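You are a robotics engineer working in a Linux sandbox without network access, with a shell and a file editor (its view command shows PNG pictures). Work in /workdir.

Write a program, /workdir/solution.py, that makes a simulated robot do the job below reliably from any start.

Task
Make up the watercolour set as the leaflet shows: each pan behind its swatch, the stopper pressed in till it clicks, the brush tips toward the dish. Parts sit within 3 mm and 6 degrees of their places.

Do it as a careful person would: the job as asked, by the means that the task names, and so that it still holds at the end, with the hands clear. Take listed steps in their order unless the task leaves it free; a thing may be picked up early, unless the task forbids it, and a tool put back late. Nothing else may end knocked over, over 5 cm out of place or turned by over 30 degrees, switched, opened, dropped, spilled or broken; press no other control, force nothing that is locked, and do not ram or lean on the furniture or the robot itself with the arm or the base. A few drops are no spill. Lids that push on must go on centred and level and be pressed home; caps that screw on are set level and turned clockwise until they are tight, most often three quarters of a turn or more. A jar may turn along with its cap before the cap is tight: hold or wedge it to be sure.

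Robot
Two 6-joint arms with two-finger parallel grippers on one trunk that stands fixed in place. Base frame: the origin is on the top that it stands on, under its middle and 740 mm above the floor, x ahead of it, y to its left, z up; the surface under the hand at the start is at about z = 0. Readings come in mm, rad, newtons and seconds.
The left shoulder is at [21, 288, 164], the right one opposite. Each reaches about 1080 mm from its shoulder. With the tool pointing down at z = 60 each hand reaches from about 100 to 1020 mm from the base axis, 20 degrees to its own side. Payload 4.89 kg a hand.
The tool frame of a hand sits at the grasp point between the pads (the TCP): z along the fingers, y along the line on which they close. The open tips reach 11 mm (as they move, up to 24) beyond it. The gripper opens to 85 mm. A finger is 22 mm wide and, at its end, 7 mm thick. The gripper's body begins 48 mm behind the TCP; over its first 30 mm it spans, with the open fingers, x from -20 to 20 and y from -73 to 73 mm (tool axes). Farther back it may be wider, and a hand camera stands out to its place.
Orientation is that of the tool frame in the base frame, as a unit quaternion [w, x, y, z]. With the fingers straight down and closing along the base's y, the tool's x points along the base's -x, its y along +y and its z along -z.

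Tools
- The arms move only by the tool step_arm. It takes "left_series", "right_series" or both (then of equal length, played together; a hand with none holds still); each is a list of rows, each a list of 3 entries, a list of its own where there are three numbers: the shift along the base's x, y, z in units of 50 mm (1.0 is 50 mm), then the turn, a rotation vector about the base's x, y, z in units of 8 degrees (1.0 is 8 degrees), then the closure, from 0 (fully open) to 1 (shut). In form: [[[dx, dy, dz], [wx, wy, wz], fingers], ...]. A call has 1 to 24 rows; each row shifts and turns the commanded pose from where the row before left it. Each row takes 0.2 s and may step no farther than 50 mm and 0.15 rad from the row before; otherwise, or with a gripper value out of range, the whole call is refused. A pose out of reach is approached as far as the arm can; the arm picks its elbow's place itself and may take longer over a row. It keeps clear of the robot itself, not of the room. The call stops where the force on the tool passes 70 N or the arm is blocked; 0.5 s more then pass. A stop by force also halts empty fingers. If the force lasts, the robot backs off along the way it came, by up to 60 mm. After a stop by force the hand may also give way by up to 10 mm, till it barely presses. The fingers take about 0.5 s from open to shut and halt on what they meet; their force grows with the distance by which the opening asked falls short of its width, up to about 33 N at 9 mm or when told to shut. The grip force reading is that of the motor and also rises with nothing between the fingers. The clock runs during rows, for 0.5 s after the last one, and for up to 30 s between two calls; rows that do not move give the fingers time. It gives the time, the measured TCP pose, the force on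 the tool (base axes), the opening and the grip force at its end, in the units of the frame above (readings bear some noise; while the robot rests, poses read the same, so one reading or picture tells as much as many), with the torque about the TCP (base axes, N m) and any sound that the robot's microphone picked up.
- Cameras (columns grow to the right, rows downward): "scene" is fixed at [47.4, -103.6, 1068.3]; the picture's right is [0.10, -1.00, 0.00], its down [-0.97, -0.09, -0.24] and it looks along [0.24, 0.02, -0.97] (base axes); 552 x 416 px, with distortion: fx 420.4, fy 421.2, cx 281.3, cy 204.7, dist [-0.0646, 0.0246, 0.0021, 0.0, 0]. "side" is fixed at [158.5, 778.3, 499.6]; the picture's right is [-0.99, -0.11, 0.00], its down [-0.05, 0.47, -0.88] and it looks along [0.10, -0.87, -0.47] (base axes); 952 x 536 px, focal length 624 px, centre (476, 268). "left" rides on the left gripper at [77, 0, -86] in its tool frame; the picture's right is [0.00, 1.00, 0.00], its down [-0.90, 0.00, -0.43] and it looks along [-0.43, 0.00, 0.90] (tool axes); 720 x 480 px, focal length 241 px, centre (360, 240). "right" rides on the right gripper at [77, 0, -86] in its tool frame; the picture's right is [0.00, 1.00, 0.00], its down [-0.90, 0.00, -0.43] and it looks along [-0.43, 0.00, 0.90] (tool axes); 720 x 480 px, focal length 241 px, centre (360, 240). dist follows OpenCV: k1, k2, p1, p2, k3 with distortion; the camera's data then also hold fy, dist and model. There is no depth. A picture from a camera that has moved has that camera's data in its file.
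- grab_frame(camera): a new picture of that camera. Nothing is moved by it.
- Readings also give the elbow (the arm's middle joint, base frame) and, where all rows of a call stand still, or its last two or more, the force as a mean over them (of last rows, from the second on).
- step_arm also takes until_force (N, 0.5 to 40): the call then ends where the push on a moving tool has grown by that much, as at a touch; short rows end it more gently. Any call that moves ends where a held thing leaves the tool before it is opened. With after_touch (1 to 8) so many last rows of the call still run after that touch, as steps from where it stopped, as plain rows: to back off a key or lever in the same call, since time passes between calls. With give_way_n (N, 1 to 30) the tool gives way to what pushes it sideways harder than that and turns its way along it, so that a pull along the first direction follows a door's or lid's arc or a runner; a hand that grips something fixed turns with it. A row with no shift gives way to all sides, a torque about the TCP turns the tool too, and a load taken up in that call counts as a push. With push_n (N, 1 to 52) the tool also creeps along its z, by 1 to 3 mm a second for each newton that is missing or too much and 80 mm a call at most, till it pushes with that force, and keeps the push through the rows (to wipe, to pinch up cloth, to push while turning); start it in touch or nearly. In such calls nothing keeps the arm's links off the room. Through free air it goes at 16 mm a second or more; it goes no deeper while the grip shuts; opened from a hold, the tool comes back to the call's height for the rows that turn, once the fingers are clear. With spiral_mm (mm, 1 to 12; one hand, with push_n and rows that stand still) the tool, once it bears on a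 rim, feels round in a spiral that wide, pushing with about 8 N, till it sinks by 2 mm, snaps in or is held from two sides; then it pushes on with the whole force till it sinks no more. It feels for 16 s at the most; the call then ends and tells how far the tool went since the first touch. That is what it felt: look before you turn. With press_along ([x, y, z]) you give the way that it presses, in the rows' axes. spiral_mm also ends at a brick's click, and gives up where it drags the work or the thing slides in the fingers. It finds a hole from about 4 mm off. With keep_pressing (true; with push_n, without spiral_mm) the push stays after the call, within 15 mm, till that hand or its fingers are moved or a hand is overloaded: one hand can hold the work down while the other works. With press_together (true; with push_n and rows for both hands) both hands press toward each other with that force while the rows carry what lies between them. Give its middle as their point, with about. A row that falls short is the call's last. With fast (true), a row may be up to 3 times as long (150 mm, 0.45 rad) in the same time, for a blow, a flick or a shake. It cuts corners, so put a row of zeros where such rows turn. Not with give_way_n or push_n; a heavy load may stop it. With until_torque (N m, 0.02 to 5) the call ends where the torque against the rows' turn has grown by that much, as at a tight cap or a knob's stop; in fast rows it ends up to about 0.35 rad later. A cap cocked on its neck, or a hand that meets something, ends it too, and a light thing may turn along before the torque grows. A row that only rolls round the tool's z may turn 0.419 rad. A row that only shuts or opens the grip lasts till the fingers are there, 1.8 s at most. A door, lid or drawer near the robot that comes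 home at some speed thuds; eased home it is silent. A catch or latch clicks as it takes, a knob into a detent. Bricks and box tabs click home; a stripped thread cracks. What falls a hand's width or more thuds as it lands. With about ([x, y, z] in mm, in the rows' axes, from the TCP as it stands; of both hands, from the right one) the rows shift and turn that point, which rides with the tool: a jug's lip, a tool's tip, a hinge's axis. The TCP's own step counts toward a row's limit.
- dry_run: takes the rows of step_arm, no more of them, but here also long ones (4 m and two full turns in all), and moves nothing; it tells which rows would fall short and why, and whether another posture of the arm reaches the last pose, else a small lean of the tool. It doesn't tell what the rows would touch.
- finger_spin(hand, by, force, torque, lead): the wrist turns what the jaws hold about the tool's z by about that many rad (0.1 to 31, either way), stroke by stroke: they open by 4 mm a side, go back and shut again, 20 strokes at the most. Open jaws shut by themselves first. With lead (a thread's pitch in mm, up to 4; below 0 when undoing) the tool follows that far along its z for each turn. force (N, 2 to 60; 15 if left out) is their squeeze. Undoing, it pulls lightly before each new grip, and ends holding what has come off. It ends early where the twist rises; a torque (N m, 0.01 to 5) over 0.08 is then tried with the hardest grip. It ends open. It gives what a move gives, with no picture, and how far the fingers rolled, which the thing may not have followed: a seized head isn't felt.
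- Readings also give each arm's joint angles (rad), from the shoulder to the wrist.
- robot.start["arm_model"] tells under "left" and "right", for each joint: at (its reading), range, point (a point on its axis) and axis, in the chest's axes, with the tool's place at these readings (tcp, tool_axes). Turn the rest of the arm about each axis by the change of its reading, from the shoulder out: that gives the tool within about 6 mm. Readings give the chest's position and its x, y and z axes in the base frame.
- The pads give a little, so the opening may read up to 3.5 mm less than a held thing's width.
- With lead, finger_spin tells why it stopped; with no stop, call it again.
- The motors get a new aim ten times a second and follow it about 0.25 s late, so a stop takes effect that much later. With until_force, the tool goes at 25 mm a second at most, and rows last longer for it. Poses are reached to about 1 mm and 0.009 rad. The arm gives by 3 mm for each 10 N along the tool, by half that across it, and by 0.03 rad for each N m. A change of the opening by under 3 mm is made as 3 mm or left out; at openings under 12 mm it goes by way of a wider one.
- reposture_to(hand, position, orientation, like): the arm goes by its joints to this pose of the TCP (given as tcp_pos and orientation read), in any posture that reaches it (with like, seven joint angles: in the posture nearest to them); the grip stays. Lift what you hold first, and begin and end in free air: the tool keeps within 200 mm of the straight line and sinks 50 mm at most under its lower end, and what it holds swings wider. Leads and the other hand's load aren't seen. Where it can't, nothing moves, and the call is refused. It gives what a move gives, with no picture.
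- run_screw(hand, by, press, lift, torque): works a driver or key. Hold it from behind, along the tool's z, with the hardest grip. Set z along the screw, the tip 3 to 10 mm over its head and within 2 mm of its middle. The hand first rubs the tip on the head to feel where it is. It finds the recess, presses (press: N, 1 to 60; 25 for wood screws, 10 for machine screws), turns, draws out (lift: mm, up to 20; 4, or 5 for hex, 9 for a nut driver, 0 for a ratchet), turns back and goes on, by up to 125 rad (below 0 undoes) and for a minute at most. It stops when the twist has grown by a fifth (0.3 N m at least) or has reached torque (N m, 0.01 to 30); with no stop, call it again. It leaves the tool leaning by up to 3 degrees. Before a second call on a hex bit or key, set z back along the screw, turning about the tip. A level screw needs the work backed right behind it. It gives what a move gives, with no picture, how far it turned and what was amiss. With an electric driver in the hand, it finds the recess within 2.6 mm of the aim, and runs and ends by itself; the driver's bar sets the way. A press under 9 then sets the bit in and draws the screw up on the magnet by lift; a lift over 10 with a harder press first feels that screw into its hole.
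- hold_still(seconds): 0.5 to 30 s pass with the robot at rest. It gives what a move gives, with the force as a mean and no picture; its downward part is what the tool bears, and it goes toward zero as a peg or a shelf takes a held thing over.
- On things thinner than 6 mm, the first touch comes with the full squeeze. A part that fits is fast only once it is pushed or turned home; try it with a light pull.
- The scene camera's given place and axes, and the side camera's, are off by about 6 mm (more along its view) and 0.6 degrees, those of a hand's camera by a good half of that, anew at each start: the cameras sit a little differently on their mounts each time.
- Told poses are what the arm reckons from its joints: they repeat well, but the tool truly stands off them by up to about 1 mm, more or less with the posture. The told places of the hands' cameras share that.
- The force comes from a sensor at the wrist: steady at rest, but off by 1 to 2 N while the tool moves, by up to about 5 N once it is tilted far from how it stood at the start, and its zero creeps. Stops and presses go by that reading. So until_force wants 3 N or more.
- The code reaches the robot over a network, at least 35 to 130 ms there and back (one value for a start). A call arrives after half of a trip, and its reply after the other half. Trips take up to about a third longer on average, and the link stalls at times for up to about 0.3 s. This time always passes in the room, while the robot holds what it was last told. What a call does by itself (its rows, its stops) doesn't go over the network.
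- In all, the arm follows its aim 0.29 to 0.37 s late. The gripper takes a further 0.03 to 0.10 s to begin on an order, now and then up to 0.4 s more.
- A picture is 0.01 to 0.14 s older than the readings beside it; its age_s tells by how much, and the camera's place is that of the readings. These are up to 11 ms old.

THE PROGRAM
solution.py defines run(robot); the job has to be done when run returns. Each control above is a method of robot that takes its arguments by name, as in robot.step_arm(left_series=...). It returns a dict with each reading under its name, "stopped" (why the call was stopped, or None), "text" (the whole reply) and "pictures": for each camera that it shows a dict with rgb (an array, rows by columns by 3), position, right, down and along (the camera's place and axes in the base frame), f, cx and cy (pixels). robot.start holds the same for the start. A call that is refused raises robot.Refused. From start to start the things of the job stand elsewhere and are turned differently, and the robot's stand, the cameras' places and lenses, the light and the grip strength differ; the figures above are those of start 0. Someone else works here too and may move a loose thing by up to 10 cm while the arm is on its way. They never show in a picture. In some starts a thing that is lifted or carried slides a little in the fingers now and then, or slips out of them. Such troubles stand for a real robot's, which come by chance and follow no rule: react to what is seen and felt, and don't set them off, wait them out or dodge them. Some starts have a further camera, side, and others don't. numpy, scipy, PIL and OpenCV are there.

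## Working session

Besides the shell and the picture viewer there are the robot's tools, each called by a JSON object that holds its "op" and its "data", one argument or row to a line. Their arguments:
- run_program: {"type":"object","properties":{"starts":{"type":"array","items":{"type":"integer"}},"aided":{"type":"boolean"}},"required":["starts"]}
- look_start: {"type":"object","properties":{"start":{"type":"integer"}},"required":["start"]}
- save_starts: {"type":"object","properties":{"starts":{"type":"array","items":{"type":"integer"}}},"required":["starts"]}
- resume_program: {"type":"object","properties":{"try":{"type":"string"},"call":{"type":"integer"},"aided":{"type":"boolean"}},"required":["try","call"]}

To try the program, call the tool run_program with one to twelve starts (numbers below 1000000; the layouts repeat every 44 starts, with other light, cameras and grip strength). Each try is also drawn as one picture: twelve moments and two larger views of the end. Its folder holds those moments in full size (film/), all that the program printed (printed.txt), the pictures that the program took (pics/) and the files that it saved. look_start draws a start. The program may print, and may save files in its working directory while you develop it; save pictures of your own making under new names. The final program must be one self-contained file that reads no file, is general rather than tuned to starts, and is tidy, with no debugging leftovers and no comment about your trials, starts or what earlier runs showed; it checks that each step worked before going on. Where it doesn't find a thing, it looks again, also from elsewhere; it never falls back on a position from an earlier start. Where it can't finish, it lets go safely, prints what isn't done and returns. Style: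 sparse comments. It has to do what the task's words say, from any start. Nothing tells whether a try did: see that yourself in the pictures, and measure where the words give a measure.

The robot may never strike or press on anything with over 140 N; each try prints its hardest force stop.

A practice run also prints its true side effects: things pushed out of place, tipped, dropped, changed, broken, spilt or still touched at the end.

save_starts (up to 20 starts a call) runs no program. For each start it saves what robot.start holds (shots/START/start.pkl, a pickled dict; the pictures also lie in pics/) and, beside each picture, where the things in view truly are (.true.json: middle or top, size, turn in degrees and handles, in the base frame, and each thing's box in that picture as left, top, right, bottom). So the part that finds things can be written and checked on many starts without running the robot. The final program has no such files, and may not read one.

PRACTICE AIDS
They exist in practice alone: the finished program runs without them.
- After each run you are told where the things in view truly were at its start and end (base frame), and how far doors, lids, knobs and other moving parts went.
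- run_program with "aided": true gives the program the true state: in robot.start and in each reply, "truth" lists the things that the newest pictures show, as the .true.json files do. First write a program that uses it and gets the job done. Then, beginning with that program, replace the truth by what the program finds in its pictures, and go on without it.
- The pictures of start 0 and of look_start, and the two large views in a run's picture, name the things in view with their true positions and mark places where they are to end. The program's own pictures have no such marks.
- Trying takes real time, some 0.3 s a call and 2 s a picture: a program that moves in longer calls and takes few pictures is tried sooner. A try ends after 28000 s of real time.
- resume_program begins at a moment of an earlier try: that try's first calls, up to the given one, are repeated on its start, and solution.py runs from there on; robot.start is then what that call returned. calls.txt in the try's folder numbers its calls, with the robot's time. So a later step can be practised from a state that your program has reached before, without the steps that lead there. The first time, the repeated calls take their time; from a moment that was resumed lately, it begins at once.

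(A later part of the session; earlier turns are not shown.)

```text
                                                                                                                                                                                                                                                                                                                                                                                                                                                                                                                                                                                                                                                                                                                                                                                                                                                                                                                                                                                                                                                                                                                                                                                                                                                                                                                                                                                                                                                                                                                                                                                                                                                                                                                                                                                                                                                                                                                                                                                                                                                                                                                                                                                                                                                                                                                                                                                                                           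                                                                                                                                                                    
end

start 9027: the program ran to its end; ended at 624 s after 533 calls; force stops 0; side effects: none; picture: runs/033_start9027/film.png
truly, at the start (base frame, mm): yellow paint pan middle [339.0, 185.0, 8.0], turned -86.0 degrees; orange paint pan middle [208.0, 96.0, 8.0], turned -117.0 degrees; red paint pan middle [491.0, 280.0, 8.0], turned 66.0 degrees; pink paint pan middle [467.0, 225.0, 8.0], turned -81.0 degrees; purple paint pan middle [499.0, 166.0, 8.0], turned -65.0 degrees; blue paint pan middle [234.0, 245.0, 8.0], turned -67.0 degrees; teal paint pan middle [379.0, 283.0, 8.0], turned -114.0 degrees; green paint pan middle [403.0, 215.0, 8.0], turned 46.0 degrees; beige paint pan middle [296.0, 253.0, 8.0], turned -98.0 degrees; brown paint pan middle [318.0, 323.0, 8.0], turned -35.0 degrees; grey paint pan middle [267.0, 166.0, 8.0], turned -132.0 degrees; black paint pan middle [353.0, 231.0, 8.0], turned -97.0 degrees; mixing dish middle [175.0, -215.0, 9.0], turned 121.0 degrees; water pot middle [367.0, -215.0, 21.0], turned 155.0 degrees; brush rest middle [475.0, -54.0, 12.0], turned -2.0 degrees; small cane brush middle [443.0, -252.0, 24.0], turned -90.0 degrees
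truly, at the end (base frame, mm): yellow paint pan middle [418.0, 109.0, 20.0], turned 90.0 degrees; orange paint pan middle [418.0, 81.0, 20.0], turned 90.0 degrees; red paint pan middle [418.0, 55.0, 20.0], turned 90.0 degrees; pink paint pan middle [419.0, 28.0, 20.0], turned -90.0 degrees; purple paint pan middle [419.0, 1.0, 20.0], turned -90.0 degrees; blue paint pan middle [419.0, -26.0, 20.0], turned -90.0 degrees; teal paint pan middle [367.0, 108.0, 20.0], turned -90.0 degrees; green paint pan middle [366.0, 81.0, 20.0], turned 90.0 degrees; beige paint pan middle [367.0, 55.0, 20.0], turned -90.0 degrees; brown paint pan middle [366.0, 27.0, 20.0], turned -89.0 degrees; grey paint pan middle [367.0, 1.0, 20.0], turned 90.0 degrees; black paint pan middle [367.0, -26.0, 20.0], turned -90.0 degrees; mixing dish middle [315.0, -87.0, 21.0], turned -26.0 degrees; water pot middle [403.0, -87.0, 33.0], turned 93.0 degrees; brush rest middle [301.0, 89.0, 24.0], turned 90.0 degrees; small cane brush middle [287.0, 36.0, 36.0], turned -90.0 degrees
                                                                                                                                                                                                                                                                                                                                                                                                                                                                                                                                                                                                                                                                                                                                                                                                                                                                                                                                                                                                                                                                                                                                                                                                                                                                                                                                                                                 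                                                                                                                                                                                                                                                                                                                                                                                                                                                                                                                                                                                                                                                                                                                                                                                                                                                                                                                                                                                                                                                                                                                                                                                                              
end

start 9028: the program ran to its end; ended at 649 s after 558 calls; force stops 0; side effects: none; picture: runs/033_start9028/film.png
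truly, at the start (base frame, mm): yellow paint pan middle [169.0, 144.0, 8.0], turned -112.0 degrees; orange paint pan middle [110.0, 210.0, 8.0], turned -115.0 degrees; red paint pan middle [440.0, 234.0, 8.0], turned 116.0 degrees; pink paint pan middle [287.0, 401.0, 8.0], turned 96.0 degrees; purple paint pan middle [304.0, 240.0, 8.0], turned -101.0 degrees; blue paint pan middle [161.0, 344.0, 8.0], turned -156.0 degrees; teal paint pan middle [240.0, 284.0, 8.0], turned -106.0 degrees; green paint pan middle [353.0, 268.0, 8.0], turned -87.0 degrees; beige paint pan middle [124.0, 269.0, 8.0], turned -103.0 degrees; brown paint pan middle [402.0, 400.0, 8.0], turned -82.0 degrees; grey paint pan middle [111.0, 157.0, 8.0], turned -125.0 degrees; black paint pan middle [417.0, 299.0, 8.0], turned -125.0 degrees; mixing dish middle [240.0, -290.0, 9.0], turned -59.0 degrees; water pot middle [306.0, -368.0, 21.0], turned 95.0 degrees; brush rest middle [92.0, -27.0, 12.0], turned -63.0 degrees; small cane brush middle [393.0, -202.0, 24.0], turned -90.0 degrees
truly, at the end (base frame, mm): yellow paint pan middle [369.0, 156.0, 20.0], turned -90.0 degrees; orange paint pan middle [368.0, 129.0, 20.0], turned 90.0 degrees; red paint pan middle [368.0, 102.0, 20.0], turned -90.0 degrees; pink paint pan middle [369.0, 76.0, 20.0], turned 90.0 degrees; purple paint pan middle [369.0, 48.0, 20.0], turned 91.0 degrees; blue paint pan middle [369.0, 22.0, 20.0], turned -90.0 degrees; teal paint pan middle [316.0, 156.0, 20.0], turned -91.0 degrees; green paint pan middle [317.0, 129.0, 20.0], turned 90.0 degrees; beige paint pan middle [317.0, 102.0, 20.0], turned -89.0 degrees; brown paint pan middle [316.0, 75.0, 20.0], turned -90.0 degrees; grey paint pan middle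 [317.0, 48.0, 20.0], turned -90.0 degrees; black paint pan middle [316.0, 21.0, 20.0], turned 90.0 degrees; mixing dish middle [265.0, -40.0, 21.0], turned -120.0 degrees; water pot middle [352.0, -39.0, 33.0], turned 96.0 degrees; brush rest middle [251.0, 136.0, 24.0], turned 90.0 degrees; small cane brush middle [267.0, 83.0, 36.0], turned -90.0 degrees
                                                                                                                                                                                                                                                                                                                                                                                                                                                                                                                                                                                                                                                                                                                                                                                                                                                                                                                                                                                                                                                                                                                                                                                                                                                                                                                                                                                                                                                                                                                                                                                                                                                                                                                                                                                                                                                                                                                                                                                                                                                                                                                        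                                                                                                                                                                                                                                                                                                                                                                                                                                                                       
end

start 9029: the program ran to its end; ended at 610 s after 528 calls; force stops 0; side effects: none; picture: runs/033_start9029/film.png
truly, at the start (base frame, mm): yellow paint pan middle [350.0, 137.0, 8.0], turned -97.0 degrees; orange paint pan middle [202.0, 164.0, 8.0], turned -88.0 degrees; red paint pan middle [418.0, 234.0, 8.0], turned -75.0 degrees; pink paint pan middle [348.0, 324.0, 8.0], turned -85.0 degrees; purple paint pan middle [433.0, 121.0, 8.0], turned 76.0 degrees; blue paint pan middle [230.0, 245.0, 8.0], turned -79.0 degrees; teal paint pan middle [347.0, 270.0, 8.0], turned -115.0 degrees; green paint pan middle [449.0, 172.0, 8.0], turned -128.0 degrees; beige paint pan middle [294.0, 254.0, 8.0], turned -86.0 degrees; brown paint pan middle [470.0, 305.0, 8.0], turned -90.0 degrees; grey paint pan middle [153.0, 59.0, 8.0], turned -94.0 degrees; black paint pan middle [299.0, 213.0, 8.0], turned -76.0 degrees; mixing dish middle [243.0, -327.0, 9.0], turned 175.0 degrees; water pot middle [189.0, -403.0, 21.0], turned 40.0 degrees; brush rest middle [196.0, -183.0, 12.0], turned 17.0 degrees; small cane brush middle [443.0, -302.0, 24.0], turned -90.0 degrees
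truly, at the end (base frame, mm): yellow paint pan middle [419.0, 58.0, 20.0], turned -90.0 degrees; orange paint pan middle [419.0, 31.0, 20.0], turned 89.0 degrees; red paint pan middle [419.0, 4.0, 20.0], turned 90.0 degrees; pink paint pan middle [419.0, -23.0, 20.0], turned -90.0 degrees; purple paint pan middle [419.0, -50.0, 20.0], turned 90.0 degrees; blue paint pan middle [419.0, -77.0, 20.0], turned -90.0 degrees; teal paint pan middle [367.0, 57.0, 20.0], turned -90.0 degrees; green paint pan middle [367.0, 31.0, 20.0], turned -90.0 degrees; beige paint pan middle [367.0, 3.0, 20.0], turned 90.0 degrees; brown paint pan middle [367.0, -23.0, 20.0], turned -90.0 degrees; grey paint pan middle [367.0, -50.0, 20.0], turned -90.0 degrees; black paint pan middle [367.0, -77.0, 20.0], turned -90.0 degrees; mixing dish middle [315.0, -138.0, 21.0], turned 144.0 degrees; water pot middle [403.0, -138.0, 33.0], turned 124.0 degrees; brush rest middle [302.0, 38.0, 24.0], turned 90.0 degrees; small cane brush middle [317.0, -16.0, 36.0], turned -90.0 degrees
                                                                                                                                                                                                                                                                                                                                                                                                                                                                                                                                                                                                                                                                                                                                                                                                                                                                                                                                                                                                                                                                                                                                                                                                                                                                                                                                                                          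                                                                                                                                                                                                                                                                                                                                                                                                                                                                                                                                                                                                                                                                                                                                                                                                                                                                                                                                                                                                                                                                                                                                                                                                                     
end

start 9030: the program ran to its end; ended at 642 s after 547 calls; force stops 0; side effects: none; picture: runs/033_start9030/film.png
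truly, at the start (base frame, mm): yellow paint pan middle [329.0, 175.0, 8.0], turned -122.0 degrees; orange paint pan middle [221.0, 229.0, 8.0], turned 68.0 degrees; red paint pan middle [519.0, 215.0, 8.0], turned -79.0 degrees; pink paint pan middle [354.0, 356.0, 8.0], turned -61.0 degrees; purple paint pan middle [491.0, 62.0, 8.0], turned -116.0 degrees; blue paint pan middle [215.0, 328.0, 8.0], turned -95.0 degrees; teal paint pan middle [394.0, 161.0, 8.0], turned -65.0 degrees; green paint pan middle [489.0, 168.0, 8.0], turned -61.0 degrees; beige paint pan middle [193.0, 275.0, 8.0], turned -63.0 degrees; brown paint pan middle [506.0, 301.0, 8.0], turned -120.0 degrees; grey paint pan middle [279.0, 161.0, 8.0], turned 163.0 degrees; black paint pan middle [311.0, 258.0, 8.0], turned -108.0 degrees; mixing dish middle [148.0, -291.0, 9.0], turned -95.0 degrees; water pot middle [177.0, 4.0, 21.0], turned -37.0 degrees; brush rest middle [211.0, -226.0, 12.0], turned 162.0 degrees; small cane brush middle [443.0, -252.0, 24.0], turned -90.0 degrees
truly, at the end (base frame, mm): yellow paint pan middle [419.0, 108.0, 20.0], turned -90.0 degrees; orange paint pan middle [419.0, 81.0, 20.0], turned 90.0 degrees; red paint pan middle [420.0, 54.0, 20.0], turned 90.0 degrees; pink paint pan middle [420.0, 27.0, 20.0], turned -90.0 degrees; purple paint pan middle [419.0, 0.0, 20.0], turned -90.0 degrees; blue paint pan middle [419.0, -27.0, 20.0], turned 90.0 degrees; teal paint pan middle [367.0, 108.0, 20.0], turned 90.0 degrees; green paint pan middle [367.0, 81.0, 20.0], turned 90.0 degrees; beige paint pan middle [367.0, 54.0, 20.0], turned -89.0 degrees; brown paint pan middle [367.0, 27.0, 20.0], turned -90.0 degrees; grey paint pan middle [367.0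, 0.0, 20.0], turned 90.0 degrees; black paint pan middle [367.0, -27.0, 20.0], turned 90.0 degrees; mixing dish middle [315.0, -88.0, 21.0], turned -97.0 degrees; water pot middle [404.0, -87.0, 33.0], turned -38.0 degrees; brush rest middle [303.0, 26.0, 24.0], turned -90.0 degrees; small cane brush middle [317.0, 34.0, 36.0], turned -90.0 degrees
                                                                                                                                                                                                                                                                                                                                                                                                                                                                                                                                                                                                                                                                                                                                                                                                                                                                                                                                                                                                                                                                                                                                                                                                                                                                                                                                                                                                                                                                                                                                                                                                                                                                                                                                                                                                                                                                                                                                                                                                                                                                                                                                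                                                                                                                                                                                                                                                                                                                                                                                                                                                               
end

start 9031: the program ran to its end; ended at 694 s after 549 calls; force stops 0; side effects: none; picture: runs/033_start9031/film.png
truly, at the start (base frame, mm): yellow paint pan middle [186.0, 168.0, 8.0], turned -89.0 degrees; orange paint pan middle [128.0, 182.0, 8.0], turned -94.0 degrees; red paint pan middle [404.0, 290.0, 8.0], turned -99.0 degrees; pink paint pan middle [289.0, 330.0, 8.0], turned 172.0 degrees; purple paint pan middle [339.0, 161.0, 8.0], turned -71.0 degrees; blue paint pan middle [239.0, 328.0, 8.0], turned -88.0 degrees; teal paint pan middle [229.0, 246.0, 8.0], turned -88.0 degrees; green paint pan middle [378.0, 212.0, 8.0], turned 31.0 degrees; beige paint pan middle [136.0, 237.0, 8.0], turned -84.0 degrees; brown paint pan middle [356.0, 340.0, 8.0], turned -95.0 degrees; grey paint pan middle [161.0, 91.0, 8.0], turned -107.0 degrees; black paint pan middle [246.0, 177.0, 8.0], turned -67.0 degrees; mixing dish middle [151.0, -285.0, 9.0], turned -101.0 degrees; water pot middle [87.0, 31.0, 21.0], turned 87.0 degrees; brush rest middle [178.0, -398.0, 12.0], turned -8.0 degrees; small cane brush middle [393.0, -252.0, 24.0], turned -90.0 degrees
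truly, at the end (base frame, mm): yellow paint pan middle [368.0, 110.0, 20.0], turned 90.0 degrees; orange paint pan middle [368.0, 83.0, 20.0], turned 90.0 degrees; red paint pan middle [368.0, 56.0, 20.0], turned -90.0 degrees; pink paint pan middle [368.0, 29.0, 20.0], turned 90.0 degrees; purple paint pan middle [368.0, 2.0, 20.0], turned -90.0 degrees; blue paint pan middle [369.0, -25.0, 20.0], turned -89.0 degrees; teal paint pan middle [316.0, 110.0, 20.0], turned 91.0 degrees; green paint pan middle [317.0, 83.0, 20.0], turned 90.0 degrees; beige paint pan middle [316.0, 56.0, 20.0], turned -90.0 degrees; brown paint pan middle [317.0, 29.0, 20.0], turned -89.0 degrees; grey paint pan middle [317.0, 2.0, 20.0], turned -90.0 degrees; black paint pan middle [317.0, -25.0, 20.0], turned -90.0 degrees; mixing dish middle [265.0, -87.0, 21.0], turned -133.0 degrees; water pot middle [353.0, -86.0, 33.0], turned 148.0 degrees; brush rest middle [251.0, 89.0, 24.0], turned -90.0 degrees; small cane brush middle [267.0, 36.0, 36.0], turned -89.0 degrees
                                                                                                                                                                                                                                                                                                                                                                                                                                                                                                                                                                                                                                                                                                                                                                                                                                                                                                                                                                                                                                                                                                                                                                                                                                                                                                                                                                              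                                                                                                                                                                                                                                                                                                                                                                                                                                                                                                                                                                                                                                                                                                                                                                                                                                                                                                                                                                                                                                                                                                                                                                                                                 
end
```

```bash
cd /workdir && ls && N=30 python st.py 033 | head -150
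```

```text
ba0.pkl
build.py
cal.pkl
col.pkl
dev.py
dryS.pkl
ed.py
exp1.py
exp2.py
exp3.py
exp3b.py
explib.py
geo.py
mont.py
off.py
old_view.py
pics
rp.py
runs
shots
show.py
solution.py
src
src_014
src_015
src_017
src_018
src_020
src_021
src_023
src_025
src_031
src_033
st.py
start0
t1.py
t2.py
t3.py
t4.py
t5.py
t6.py
t7.py
t8.py
t9.py
t_ba.py
t_col.py
t_dim.py
t_leaf.py
t_mask.py
t_mast.py
tr.sh
u1.py
u10.py
u11.py
u12.py
u13.py
u14.py
u15.py
u16.py
u17.py
u18.py
u19.py
u2.py
u20.py
u21.py
u22.py
u23.py
u24.py
u25.py
u26.py
u27.py
u28.py
u29.py
u3.py
u30.py
u31.py
u32.py
u33.py
u34.py
u35.py
u36.py
u37.py
u38.py
u39.py
u4.py
u40.py
u41.py
u42.py
u43.py
u44.py
u45.py
u46.py
u47.py
u48.py
u49.py
u5.py
u50.py
u51.py
u52.py
u53.py
u54.py
u55.py
u56.py
u57.py
u58.py
u59.py
u6.py
u60.py
u7.py
u8.py
u9.py
v
x1.py
x2.py
x3.py
x4.py
x5.py
x6.py
x7.py
xdbg.py
xdrop.py
== 033_start9016 retries 2/19
    v90 (right,180,0p0) The set is made up.
== 033_start9021 retries 0/19
    v30 purple pan hand 1.0 slid [ 0.   0.  -2.6] [ 0. -0. -0.]
    v56 grey pan pre 0.0 [0. 0.]
    v56 (left,180,0p0) grey pan: the grey pan is not where it was
    v96 (right,180,0p0) The set is made up.
== 033_start9022 retries 1/19
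    v43 green pan hand 1.0 slid [ 0.  -0.  -1.7] [0. 0. 0.]
    v90 (right,180,0p0) The set is made up.
== 033_start9023 retries 4/19
    v38 blue pan down 3
    v39 blue pan down 4
    v40 blue pan down 5
    v81 left rest hand 0.88 slid [ 0.5  0.  -2.7] [0. 0. 1.]
    v82 left rest hand 0.88 slid [ 0.5  0.  -2.7] [0. 0. 1.]
    v96 (right,180,0p0) The set is made up.
== 033_start9024 retries 1/19
    v38 teal pan hand 1.0 slid [-0.  0. -2.] [-0. -0.  0.]
    v54 grey pan hand 1.0 slid [ 0.  -0.  -2.3] [0. 0. 0.]
    v64 dish pre 0.0 [0. 0.]
    v64 (right,45,-12p0) dish: the dish is not where it was
    v76 stopper down 3
    v77 stopper down 4
    v78 stopper down 5
    v79 stopper down 6
    v80 stopper down 7
    v81 stopper down 8
    v82 stopper down 9
    v89 STOP 604.8 [ 337.9 -392.1   59.1] stopped in row 4 (right hand): the held thing left the tool; the commanded pose is now the measured one
    v89 (right,-90,0p0) right rest: stopped in row 4 (right hand): the held thing left the tool; the commanded pose is now the measured one
    v92 (right,-90,0p0) fallen right rest [24. 62. 14.] [ 338.69 -373.48   -0.  ] 80.97 0.0 0.87 [ 0.31 -0.02]
    v111 (right,180,0p0) The set is made up.
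== 033_start9025 retries 1/19
    v30 purple pan hand 1.0 slid [ 0.   0.  -1.6] [0. 0. 0.]
    v32 (right,0,12p1) met [ 0.77 -5.49 25.18] [ 0.7  0.7 -0.1]
    v32 (right,0,12p1) blue pan: the fingers met something at the blue pan
    v77 left rest hand 1.0 slid [-0.1  0.  -3.8] [ 0. -0. -0.]
    v78 left rest hand 0.98 slid [-0.1 -0.  -3.8] [ 0. -0. -0.]
    v82 right rest hand 1.0 slid [-0.2  0.1 -1.6] [ 0. -0. -0.]
    v92 (right,180,0p0) The set is made up.
== 033_start9026 retries 5/19
    v34 (left,180,-48p0) met [ 0.45 -3.03  2.52] [-1.2  0.   0.4]
    v34 (left,180,-48p0) blue pan: the fingers met something at the blue pan
    v92 right rest down 3
    v93 right rest down 4
    v94 right rest down 5
    v104 (right,180,0p0) The set is made up.
== 033_start9027 retries 4/19
    v25 red pan down 3
    v93 front brush hand 0.79 slid [ 0.2  0.1 -1.7] [-0.  3. -0.]
    v95 (right,180,0p0) The set is made up.
== 033_start9028 retries 2/19
    v22 red pan hand 1.0 slid [-0.   0.1 -2.8] [-0. -0. -0.]
    v30 purple pan hand 1.0 slid [-0.  0. -3.] [-0.  0.  0.]
    v75 (left,180,-12p0) left rest: the left rest does not sit well in the fingers
    v95 (left,0,0p0) The set is made up.
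== 033_start9029 retries 5/19
    v35 blue pan hand 1.0 slid [-0.   0.1 -2. ] [-0.  0.  0.]
    v36 blue pan hand 1.0 slid [-0.   0.1 -2. ] [-0.  0.  0.]
    v40 teal pan hand 1.0 slid [-0.  -0.  -2.6] [ 0. -0. -0.]
    v94 (right,180,0p0) The set is made up.
== 033_start9030 retries 2/19
    v26 pink pan hand 1.0 slid [-0.4  0.   0.2] [ 0.  4. -0.]
    v45 green pan down 3
    v46 green pan down 4
    v47 green pan down 5
    v57 (left,180,12p0) grey pan: the fingers missed the grey pan
    v97 (right,180,0p0) The set is made up.
== 033_start9031 retries 3/19
    v34 blue pan pre 0.0 [0. 0.]
    v34 (right,0,0p0) blue pan: the blue pan is not where it was
    v43 teal pan hand 1.0 slid [-0.  -0.1 -2.3] [0. 0. 0.]
    v54 beige pan down 3
    v79 stopper hand 0.74 slid [-0.8 -0.4  0.6] [-3.  5. -0.]
    v97 (right,180,0p0) The set is made up.
```

```bash
cd /workdir && wc -l src/* && cat build.py && cat st.py
```

```text
  116 src/a_base.py
  189 src/b_view.py
   82 src/c_kin.py
  176 src/d_edges.py
  322 src/e_find.py
  222 src/f_room.py
  132 src/g_arm.py
  258 src/h_eyes.py
  414 src/i_job.py
 1911 total
import glob,sys,re
src=''.join(open(f).read().rstrip('\n')+'\n\n\n' for f in sorted(glob.glob('/workdir/src/*.py')))
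if len(sys.argv)==1: src=re.sub(r'^ *dbg\(.*\n','',src,flags=re.M)
for f in sys.argv[1:]: src+=open(f).read().rstrip('\n')+'\n\n\n'
open('/workdir/solution.py','w').write(src.rstrip('\n')+'\n')
import re,sys,glob,numpy as np
np.set_printoptions(suppress=True,linewidth=200,precision=2)
A=lambda s:np.array(s.split(),float)
for d in sorted(sum([glob.glob(f'runs/{r}_start*') for r in sys.argv[1:]],[]),key=lambda d:(d[:8],int(d.split('start')[1]))):
    out=[]; name=''; nd=n1=0
    for l in open(d+'/printed.txt'):
        v=re.findall(r'\[(v\d+)\]',l); 
        if v: lastv=v[-1]
        l=re.sub(r'\[[vs]\d+\] ','',l).strip()
        if m:=re.match(r'plan (.*?) \((.*?)\) (\d)',l): name=m[1]; key=m[2].replace("'","").replace(' ','')+'p'+m[3]
        elif m:=re.match(r'pre .*? ([\d.]+) \d+ \[(.*?)\]',l):
            if np.abs(A(m[2])).max()>2.2 or float(m[1])<0.7: out.append(f'{lastv} {name} pre {m[1]} {A(m[2])[:2].round(1)}')
        elif m:=re.match(r'held ([\d.]+)',l):
            if float(m[1])<0.6: out.append(f'{lastv} {name} held {m[1]}')
        elif m:=re.match(r'hand ([\d.]+) slid \[(.*?)\] \[(.*?)\]',l):
            if np.abs(A(m[2])).max()>1.2 or np.abs(A(m[3])).max()>3.5 or float(m[1])<0.58: out.append(f'{lastv} {name} hand {m[1]} slid {A(m[2]).round(1)} {A(m[3]).round()}')
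        elif m:=re.match(r'tray ([\d.]+) \d+ \[(.*?)\]',l):
            if np.abs(A(m[2])).max()>2.2 or float(m[1])<0.8: out.append(f'{lastv} {name} tray {m[1]} {A(m[2]).round(1)}')
        elif m:=re.match(r'down (\d)',l):
            nd+=m[1]=='0'; n1+=m[1]=='1'
            if int(m[1])>=3: out.append(f'{lastv} {name} down {m[1]}')
        elif m:=re.match(r'seated .*? ([\d.]+) \d+ \[(.*?)\] (.*)',l):
            if np.abs(A(m[2])).max()>1.5 or float(m[1])<0.5: out.append(f'{lastv} {l[:18]} seated {m[1]} {A(m[2]).round(1)} {m[3]}')
        elif l.startswith('STOP'):
            if 'as much as was asked' not in l: out.append(f'{lastv} {l[:150]}')
        elif l.startswith('SOUND'):
            if 'snap' not in l or name!='stopper': out.append(f'{lastv} {name} {l}')
        elif l and not re.match(r'stock|at |grip |end$|press|dry|final|zres',l): out.append(f'{lastv} ({key if name else ""}) {l[:130]}')
    print('==',d[5:],f'retries {n1}/{nd}'); 
    for o in out[:int(__import__("os").environ.get("N",25))]: print('   ',o)
```

```bash
cd /workdir && cat src/a_base.py src/b_view.py src/c_kin.py
```

```text
"""Make up the watercolour set in the order of its leaflet.

Lengths are in mm and angles in rad, in the robot's base frame. The tray and each part have a frame of
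their own, with its origin under the middle; parts are gripped across their y axis.
"""
import copy
import itertools
import math
from collections import Counter
from contextlib import suppress
from dataclasses import dataclass, field

import cv2
import numpy as np
from scipy.optimize import linear_sum_assignment
from scipy.spatial.distance import cdist
from scipy.spatial.transform import Rotation

PI = math.pi
UP = np.array([0.0, 0.0, 1.0])
HANDS = ('left', 'right')

# The tray: x runs from the yellow swatch toward the pot, y from the brushes toward the back row.
TRAY_SIZE = (256, 182, 18)
TRAY_TOP, FLOOR = 18.0, 12.0
WELLS = [(-107.9 + 27 * i, y) for y in (63.9, 11.9) for i in range(6)]
SWATCH_OFFSET = -22.75
SLOTS = [(-87.8, -52.9), (-25.9, -52.9)]
POT_RECESS, DISH_RECESS = (88.0, 48.0), (88.0, -40.0)
NOTCHES = [(-35.0, -38.0), (-35.0, -68.0)]
NOTCH_FLOOR, STAND_FLOOR, PLUG = FLOOR + 18, 18.0, 8.0
LEAFLET_WIDTH, LEAFLET_HEIGHT, LEAFLET_SLOPE = 418, 268, math.radians(59)

FAR_WALL, RIGHT_WALL = 640.0, -520.0
ON_TABLE = np.array([4, 4, 0.01, 1e-4, 1e-4, 0.1])
ANYHOW = np.array([4, 4, 5, 0.2, 0.2, 0.1])

CAMERA_AT = np.array([77.0, 0.0, -86.0])
CAMERA_TILT = math.radians(25.5)


def rot(v):
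    return cv2.Rodrigues(np.asarray(v, float))[0]


def rotvec(R):
    return Rotation.from_matrix(R).as_rotvec()


def rz(a):
    return rot([0, 0, a])


def norm(v):
    return np.linalg.norm(v, axis=-1)


def unit(v):
    v = np.asarray(v, float)
    return v / np.maximum(norm(v), 1e-9)[..., None]


def wrap(a, period=2 * PI):
    return (a + period / 2) % period - period / 2


def corners(xs, ys, zs):
    return np.array(list(itertools.product(xs, ys, zs)), float)


@dataclass
class Pose:
    p: np.ndarray
    R: np.ndarray = field(default_factory=lambda: np.eye(3))

    def __post_init__(self):
        self.p = np.array(self.p, float)

    def __call__(self, points):
        return np.asarray(points, float) @ self.R.T + self.p

    def __matmul__(self, other):
        return Pose(self(other.p), self.R @ other.R)

    def inv(self):
        return Pose(-self.p @ self.R, self.R.T)

    def shifted(self, d):
        return Pose(self.p + d, self.R)

    def at_height(self, z):
        return Pose([self.p[0], self.p[1], z], self.R)

    @property
    def yaw(self):
        return math.atan2(self.R[1, 0] - self.R[0, 1], self.R[0, 0] + self.R[1, 1])

    @property
    def tilt(self):
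        return math.acos(min(1.0, max(-1.0, self.R[2, 2])))


def flat(x, y, z=0.0, yaw=0.0):
    return Pose([x, y, z], rz(yaw))


def pointing_down(yaw=0.0, lean=0.0):
    """Tool axes. At yaw 0 the camera is on the robot's side; a lean above 0 lowers it."""
    return rz(yaw) @ rot([0, -lean, 0]) @ np.diag([-1.0, 1.0, -1.0])


def tip_reach(opening):
    """How far the finger tips stand beyond the TCP."""
    return math.sqrt(57.15 ** 2 - (opening / 2 - 5) ** 2) - 32.9


TABLE_COLOUR = np.array([0.86, 1.0, 0.88], np.float32)


def hand_outline(opening):
    """Convex pieces, in the tool frame, that cover the gripper as its own camera sees it."""
    t, h = tip_reach(opening) - 3, opening / 2
    pieces = [corners((-20, 20), (-40, 40), (-50, -84))]
    for s in (1, -1):
        end = corners((-11, 11), (s * h, s * (h + 7)), (t,))
        root = corners((-11, 11), (s * h, s * (h + 14)), (t - 38,))
        knuckle = corners((-18, 18), (s * (h - 1), s * (h + 19)), (t - 46,))
        elbow = corners((-14, 14), (s * (h + 20), s * (h + 33)), (t - 53,))
        foot = corners((-18, 18), (s * 4, s * (62 + 0.3 * h)), (-75,))
        pieces += [np.r_[end, root], np.r_[root, knuckle], np.r_[knuckle, elbow, foot]]
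    return pieces


class View:
    """A hand camera's picture, in colours that make the table's green 1 and white neutral."""

    def __init__(self, picture, hand, mount, opening, links, gain=None, leaflet=None):
        rgb = np.asarray(picture['rgb'], np.float32)
        self.hand, self.opening, self.links, self.leaflet = hand, opening, links, leaflet
        self.size = np.array(rgb.shape[1::-1])
        self.f = np.array([picture['f'], picture.get('fy', picture['f'])], float)
        self.c = np.array([picture['cx'], picture['cy']], float)
        if np.any(picture.get('dist', 0)):
            K = np.array([[self.f[0], 0, self.c[0]], [0, self.f[1], self.c[1]], [0, 0, 1]])
            rgb = cv2.undistort(rgb, K, np.asarray(picture['dist'], float))
        axes = np.array([picture['right'], picture['down'], picture['along']], float)
        self.told = Pose(picture['position'], Rotation.from_matrix(axes.T).as_matrix())
        c, s = math.cos(CAMERA_TILT), math.sin(CAMERA_TILT)
        self.tool = self.told @ Pose(CAMERA_AT, np.array([[0, -c, -s], [1, 0, 0], [0, -s, c]])).inv()
        self.gain = self.table_gain(rgb, gain)
        self.img = np.maximum(rgb, 4) * self.gain
        self.set_mount(mount)

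    @staticmethod
    def table_gain(rgb, earlier):
        px = cv2.blur(rgb, (5, 5))[::4, ::4].reshape(-1, 3) + 1
        px = px[px[:, 1] > 35]
        if earlier is None:
            green = px[px[:, 1] ** 2 > 1.2 * px[:, 0] * px[:, 2]]
            green = green[green[:, 0] < 1.08 * green[:, 1]]
            return TABLE_COLOUR / np.median(green if len(green) > 200 else px, 0)
        n = px * earlier / TABLE_COLOUR
        green = n[(np.abs(np.log(n[:, ::2] / n[:, 1:2])) < 0.06).all(1), 1]
        return earlier / np.float32(np.median(green)) if len(green) > 1500 else earlier

    def set_mount(self, mount):
        self.mount, self.camera = mount, self.told @ Pose(mount[:3], rot(mount[3:]))
        self.C = self.camera.p
        self._depth = None

    def local(self, points):
        return (np.asarray(points, float) - self.C) @ self.camera.R

    def project(self, points):
        q = self.local(points)
        return q[..., :2] / np.maximum(q[..., 2:], 1e-2) * self.f + self.c

    def ray(self, uv):
        q = (np.asarray(uv, float) - self.c) / self.f
        return unit(np.concatenate([q, np.ones_like(q[..., :1])], -1) @ self.camera.R.T)

    def sample(self, uv):
        grid = np.clip(uv, -9, 9999).astype(np.float32).reshape(len(uv), -1, 2)
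        out = cv2.remap(self.img, grid, None, cv2.INTER_LINEAR, borderMode=cv2.BORDER_REPLICATE)
        return out.reshape(uv.shape[:-1] + (3,))

    @property
    def depth(self):
        """How far each pixel sees before the robot or the leaflet is in the way."""
        if self._depth is None:
            w, h = map(int, self.size)
            rays = self.ray(np.stack(np.meshgrid(np.arange(3, w, 6), np.arange(3, h, 6)), -1))
            to = self.links[:, :3] - self.C
            along = rays @ to.T
            half = along ** 2 - norm(to) ** 2 + (self.links[:, 3] + 3) ** 2
            depth = np.where((half > 0) & (along > 0), along - np.sqrt(np.abs(half)), 2000).min(-1)
            if self.leaflet is not None:
                origin, rays = self.leaflet.inv()(self.C), rays @ self.leaflet.R
                normal = np.array([-math.sin(LEAFLET_SLOPE), 0, math.cos(LEAFLET_SLOPE)])
                t = (3 - origin @ normal) / np.minimum(rays @ normal, -1e-3)
                hit = origin + t[..., None] * rays
                on = (np.abs(hit[..., 1]) < LEAFLET_WIDTH / 2 + 4) & (hit[..., 2] < LEAFLET_HEIGHT + 8) & (t > 0)
                depth = np.where(on, np.minimum(t, depth), depth)
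            depth = cv2.resize(depth.astype(np.float32), (w, h), interpolation=cv2.INTER_NEAREST)
            self._depth = depth = cv2.erode(depth, np.ones((5, 5), np.uint8))
            depth[:3] = depth[-3:] = depth[:, :3] = depth[:, -3:] = 0
            for piece in hand_outline(self.opening):
                self.hide(self.tool(piece))
        return self._depth

    def hide(self, points):
        hull = cv2.convexHull(np.clip(self.project(points), -4000, 4000).round().astype(np.int32))
        cv2.fillConvexPoly(self.depth, hull, 0)
        cv2.polylines(self.depth, [hull], True, 0, 4)

    def without(self, solids):
        """A copy in which some convex solids count as hidden."""
        depth, view = self.depth.copy(), copy.copy(self)
        view._depth = depth
        for solid in solids:
            if self.local(solid)[:, 2].min() > 20:
                view.hide(solid)
        return view

    def sees(self, points):
        x, y = np.clip(self.project(points), 0, self.size - 1).round().astype(int).T
        return (self.depth[y, x] > norm(points - self.C)) & (self.local(points)[:, 2] > 20)


class TopView:
    """Pictures fused on a level plane, with the colour measures that tell the parts apart."""

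    def __init__(self, views, window, z, res):
        x0, y0, x1, y1 = window
        self.origin, self.res = np.array([x0, y0], float), res
        size = (int((x1 - x0) / res) + 1, int((y1 - y0) / res) + 1)
        total, weight = np.zeros(size[::-1] + (3,), np.float32), np.zeros(size[::-1], np.float32)
        xs, ys = (x0 + res * np.arange(size[0]))[None], (y0 + res * np.arange(size[1]))[:, None]
        for v in views:
            K = np.array([[v.f[0], 0, v.c[0]], [0, v.f[1], v.c[1]], [0, 0, 1]])
            plane = v.camera.R.T @ np.c_[[res, 0, 0], [0, res, 0], np.array([x0, y0, z]) - v.C]
            ahead = plane[2, 0] * (xs - x0) / res + plane[2, 1] * (ys - y0) / res + plane[2, 2] > 5
            far = np.sqrt((xs - v.C[0]) ** 2 + (ys - v.C[1]) ** 2 + (z - v.C[2]) ** 2).astype(np.float32)
            depth = cv2.warpPerspective(v.depth, K @ plane, size, flags=cv2.WARP_INVERSE_MAP | cv2.INTER_NEAREST)
            w = (ahead & (depth > far)) * (300 / far) ** 6
            rgb = cv2.warpPerspective(v.img, K @ plane, size, flags=cv2.WARP_INVERSE_MAP | cv2.INTER_LINEAR)
            total += rgb * w[..., None]
            weight += w
        self.seen = (weight > 2e-3).astype(np.float32)
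        self.rgb = np.where(self.seen[..., None] > 0, total / np.maximum(weight, 1e-9)[..., None], TABLE_COLOUR)
        r, g, b = cv2.split(np.log(self.rgb))
        self.white = np.minimum(np.minimum(r, g), b)
        self.light, self.red, self.blue = g, r - g, b - g

    def at(self, img, points):
        xy = ((np.asarray(points)[..., :2] - self.origin) / self.res).astype(np.float32)
        return cv2.remap(img.astype(np.float32), xy.reshape(1, -1, 2), None, cv2.INTER_LINEAR).reshape(xy.shape[:-1])

    def like(self, red, blue, width):
        return np.exp(-0.5 * ((self.red - red) ** 2 + (self.blue - blue) ** 2) / width ** 2).astype(np.float32)

    @property
    def table(self):
        return self.like(*np.log(TABLE_COLOUR[::2]), 0.07) * self.seen

    def ring(self, img, inner, outer):
        n = int(outer / self.res) + 1
        r = np.hypot(*np.mgrid[-n:n + 1, -n:n + 1]) * self.res
        kernel = (np.clip((outer - r) / self.res + 0.5, 0, 1) * np.clip((r - inner) / self.res + 0.5, 0, 1))
        return cv2.filter2D(img, -1, (kernel / kernel.sum()).astype(np.float32))

    def sweep(self, score, maps, yaws):
        """The best of score(box) over the yaws; box(i, x, y, w, h) is map i's mean over a turned box."""
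        h, w = self.seen.shape
        best, best_yaw = np.full((h, w), -9, np.float32), np.zeros((h, w), np.float32)
        for yaw in yaws:
            c, s = abs(math.cos(yaw)), abs(math.sin(yaw))
            size = (int(w * c + h * s) + 2, int(w * s + h * c) + 2)
            M = cv2.getRotationMatrix2D((w / 2, h / 2), math.degrees(yaw), 1)
            M[:, 2] += (size[0] - w) / 2, (size[1] - h) / 2
            turned = [cv2.warpAffine(m, M, size) for m in maps]
            means = {}

            def box(i, x, y, bw, bh):
                if (i, bw, bh) not in means:
                    means[i, bw, bh] = cv2.blur(turned[i], tuple(int(d / self.res) // 2 * 2 + 1 for d in (bw, bh)))
                shift = np.array([[1, 0, -x / self.res], [0, 1, -y / self.res]])
                return cv2.warpAffine(means[i, bw, bh], shift, size)

            found = cv2.warpAffine(score(box), M, (w, h), flags=cv2.WARP_INVERSE_MAP | cv2.INTER_LINEAR)
            best_yaw[found > best] = yaw
            np.maximum(best, found, out=best)
        return best, best_yaw

    def peaks(self, score, yaw, least, apart, count):
        score, found = score.copy(), []
        for _ in range(count):
            _, top, _, at = cv2.minMaxLoc(score)
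            if top < least:
                break
            found.append((top, *(self.origin + self.res * np.array(at)), 0.0 if yaw is None else float(yaw[at[::-1]])))
            cv2.circle(score, at, int(apart / self.res), -9, -1)
        return found


JOINT_MARGIN = 0.06
MAST = np.array([(0, 0, 0, 55), (0, 0, 25, 54), (0, 0, 55, 42)]
                + [(x, y, 90, 14) for x in range(-100, 61, 16) for y in (-14, 14)]
                + [(-0.38 * h, 0, 100 + h, 26) for h in range(20, 800, 30)] + [(20, -70, 1075, 130)], float)


def hand_spheres(opening):
    """Spheres (x, y, z, radius) that cover the fingers, the gripper's body and its camera, in the tool frame."""
    t, h = tip_reach(opening), opening / 2
    spheres = [(0, 0, -95, 41), (0, 0, -125, 41), (82, 0, -96, 30), (52, 0, -116, 20)]
    for s in (1, -1):
        spheres += [(x, s * (h + 3.5), t - z, 4) for x in (-8, 0, 8) for z in (4, 11, 19)]
        spheres += [(x, s * (h + y), t - z, r) for x in (-5, 5)
                    for y, z, r in ((8, 11, 4), (9.5, 18, 4.5), (7, 28, 7), (9, 42, 13), (16, 58, 16))]
        spheres += [(0, s * 14, -70, 23), (0, s * (h / 2 + 26), -72, 22)]
    return np.array(spheres, float)


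def carry(pose, spheres):
    return np.c_[pose(spheres[:, :3]), spheres[:, 3]]


def gap(a, b):
    return (cdist(a[:, :3], b[:, :3]) - a[:, 3:] - b[:, 3]).min()


class Chain:
    """One arm's joints, from the model that the robot gives."""
    RODS = [(74, 2), (62, 3), (62, 4), (52, 10), (62, 4), (42, 11), (43, 5), (43, 4), (43, 4)]
    SHOULDER, FOREARM, WRIST = slice(0, 13), slice(26, None), slice(34, None)

    def __init__(self, model, chest, chest_axes):
        self.keep = keep = [i for i, a in enumerate(model['axis']) if np.linalg.norm(a) > 0.5]
        B = np.asarray(chest_axes, float)
        self.q0 = np.asarray(model['at'], float)[keep]
        self.range = np.asarray(model['range'], float)[keep]
        self.range[2, 0], self.range[4] = 0.24, np.sort(np.copysign((0.29, 2.86), self.q0[4]))
        self.point = np.asarray(model['point'], float)[keep] @ B + chest
        self.axis = unit(np.asarray(model['axis'], float)[keep] @ B)
        self.tcp = np.asarray(model['tcp'], float) @ B + chest
        self.tool = Rotation.from_matrix((np.asarray(model['tool_axes'], float) @ B).T).as_matrix()
        self.rod, self.share, self.radius = map(np.array, zip(*[
            (i, k / (n - 1), r) for i, (r, n) in enumerate(self.RODS) for k in range(n)]))

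    def forward(self, q):
        R, t = np.eye(3), np.zeros(3)
        points, axes = np.empty((6, 3)), np.empty((6, 3))
        for i in range(6):
            points[i], axes[i] = R @ self.point[i] + t, R @ self.axis[i]
            R = R @ rot(self.axis[i] * (q[i] - self.q0[i]))
            t = points[i] - R @ self.point[i]
        return Pose(R @ self.tcp + t, R @ self.tool), points, axes

    def links(self, q):
        """Spheres that cover the arm from its foot to the flange."""
        _, points, axes = self.forward(q)
        foot, shoulder, elbow, wrist1, wrist2, flange = points
        knee = wrist2 + (flange - wrist2) @ axes[4] * axes[4]
        out, across, back, up = unit([shoulder - foot, wrist2 - wrist1, wrist2 - knee, knee - flange])
        a, b = np.array([(foot * [1, 1, 0.05], foot * [1, 1, 0.3]), (foot * [1, 1, 0.55], foot + 15 * UP),
                         (foot, shoulder + 12 * out), (shoulder, elbow + 131 * out), (elbow + 143 * out, elbow),
                         (elbow, wrist1), (wrist1 - 14 * across, wrist2), (wrist2 + 14 * back, knee),
                         (knee + 14 * up, flange)])[self.rod].transpose(1, 0, 2)
        return np.c_[a + self.share[:, None] * (b - a), self.radius]

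    def inverse(self, pose, margin=JOINT_MARGIN):
        """The joint angles for a tool pose in the arm's starting posture, or None if it is out of reach."""
        q = self.q0.copy()
        now, then = pose([0, 0, -242]) - self.point[0], self.tcp - 242 * self.tool[:, 2] - self.point[0]
        swing = wrap(math.atan2(now[1], now[0]) - math.atan2(then[1], then[0]))
        q[0] += swing * self.axis[0, 2]
        q[5] += wrap(Pose(pose.p, pose.R @ self.tool.T).yaw - swing) * self.axis[5, 2]
        for _ in range(16):
            tool, points, axes = self.forward(q)
            err = np.r_[pose.p - tool.p, 200 * cv2.Rodrigues(pose.R @ tool.R.T)[0].ravel()]
            if np.abs(err).max() < 0.5:
                q[5] = wrap(q[5])
                return q if (q > self.range[:, 0] + margin).all() and (q < self.range[:, 1] - margin).all() else None
            J = np.r_[np.cross(axes, tool.p - points).T, 200 * axes.T]
            dq = np.linalg.solve(J.T @ J + 20 * np.eye(6), J.T @ err)
            q += dq / max(1, np.abs(dq).max() / 0.5)
        return None
```

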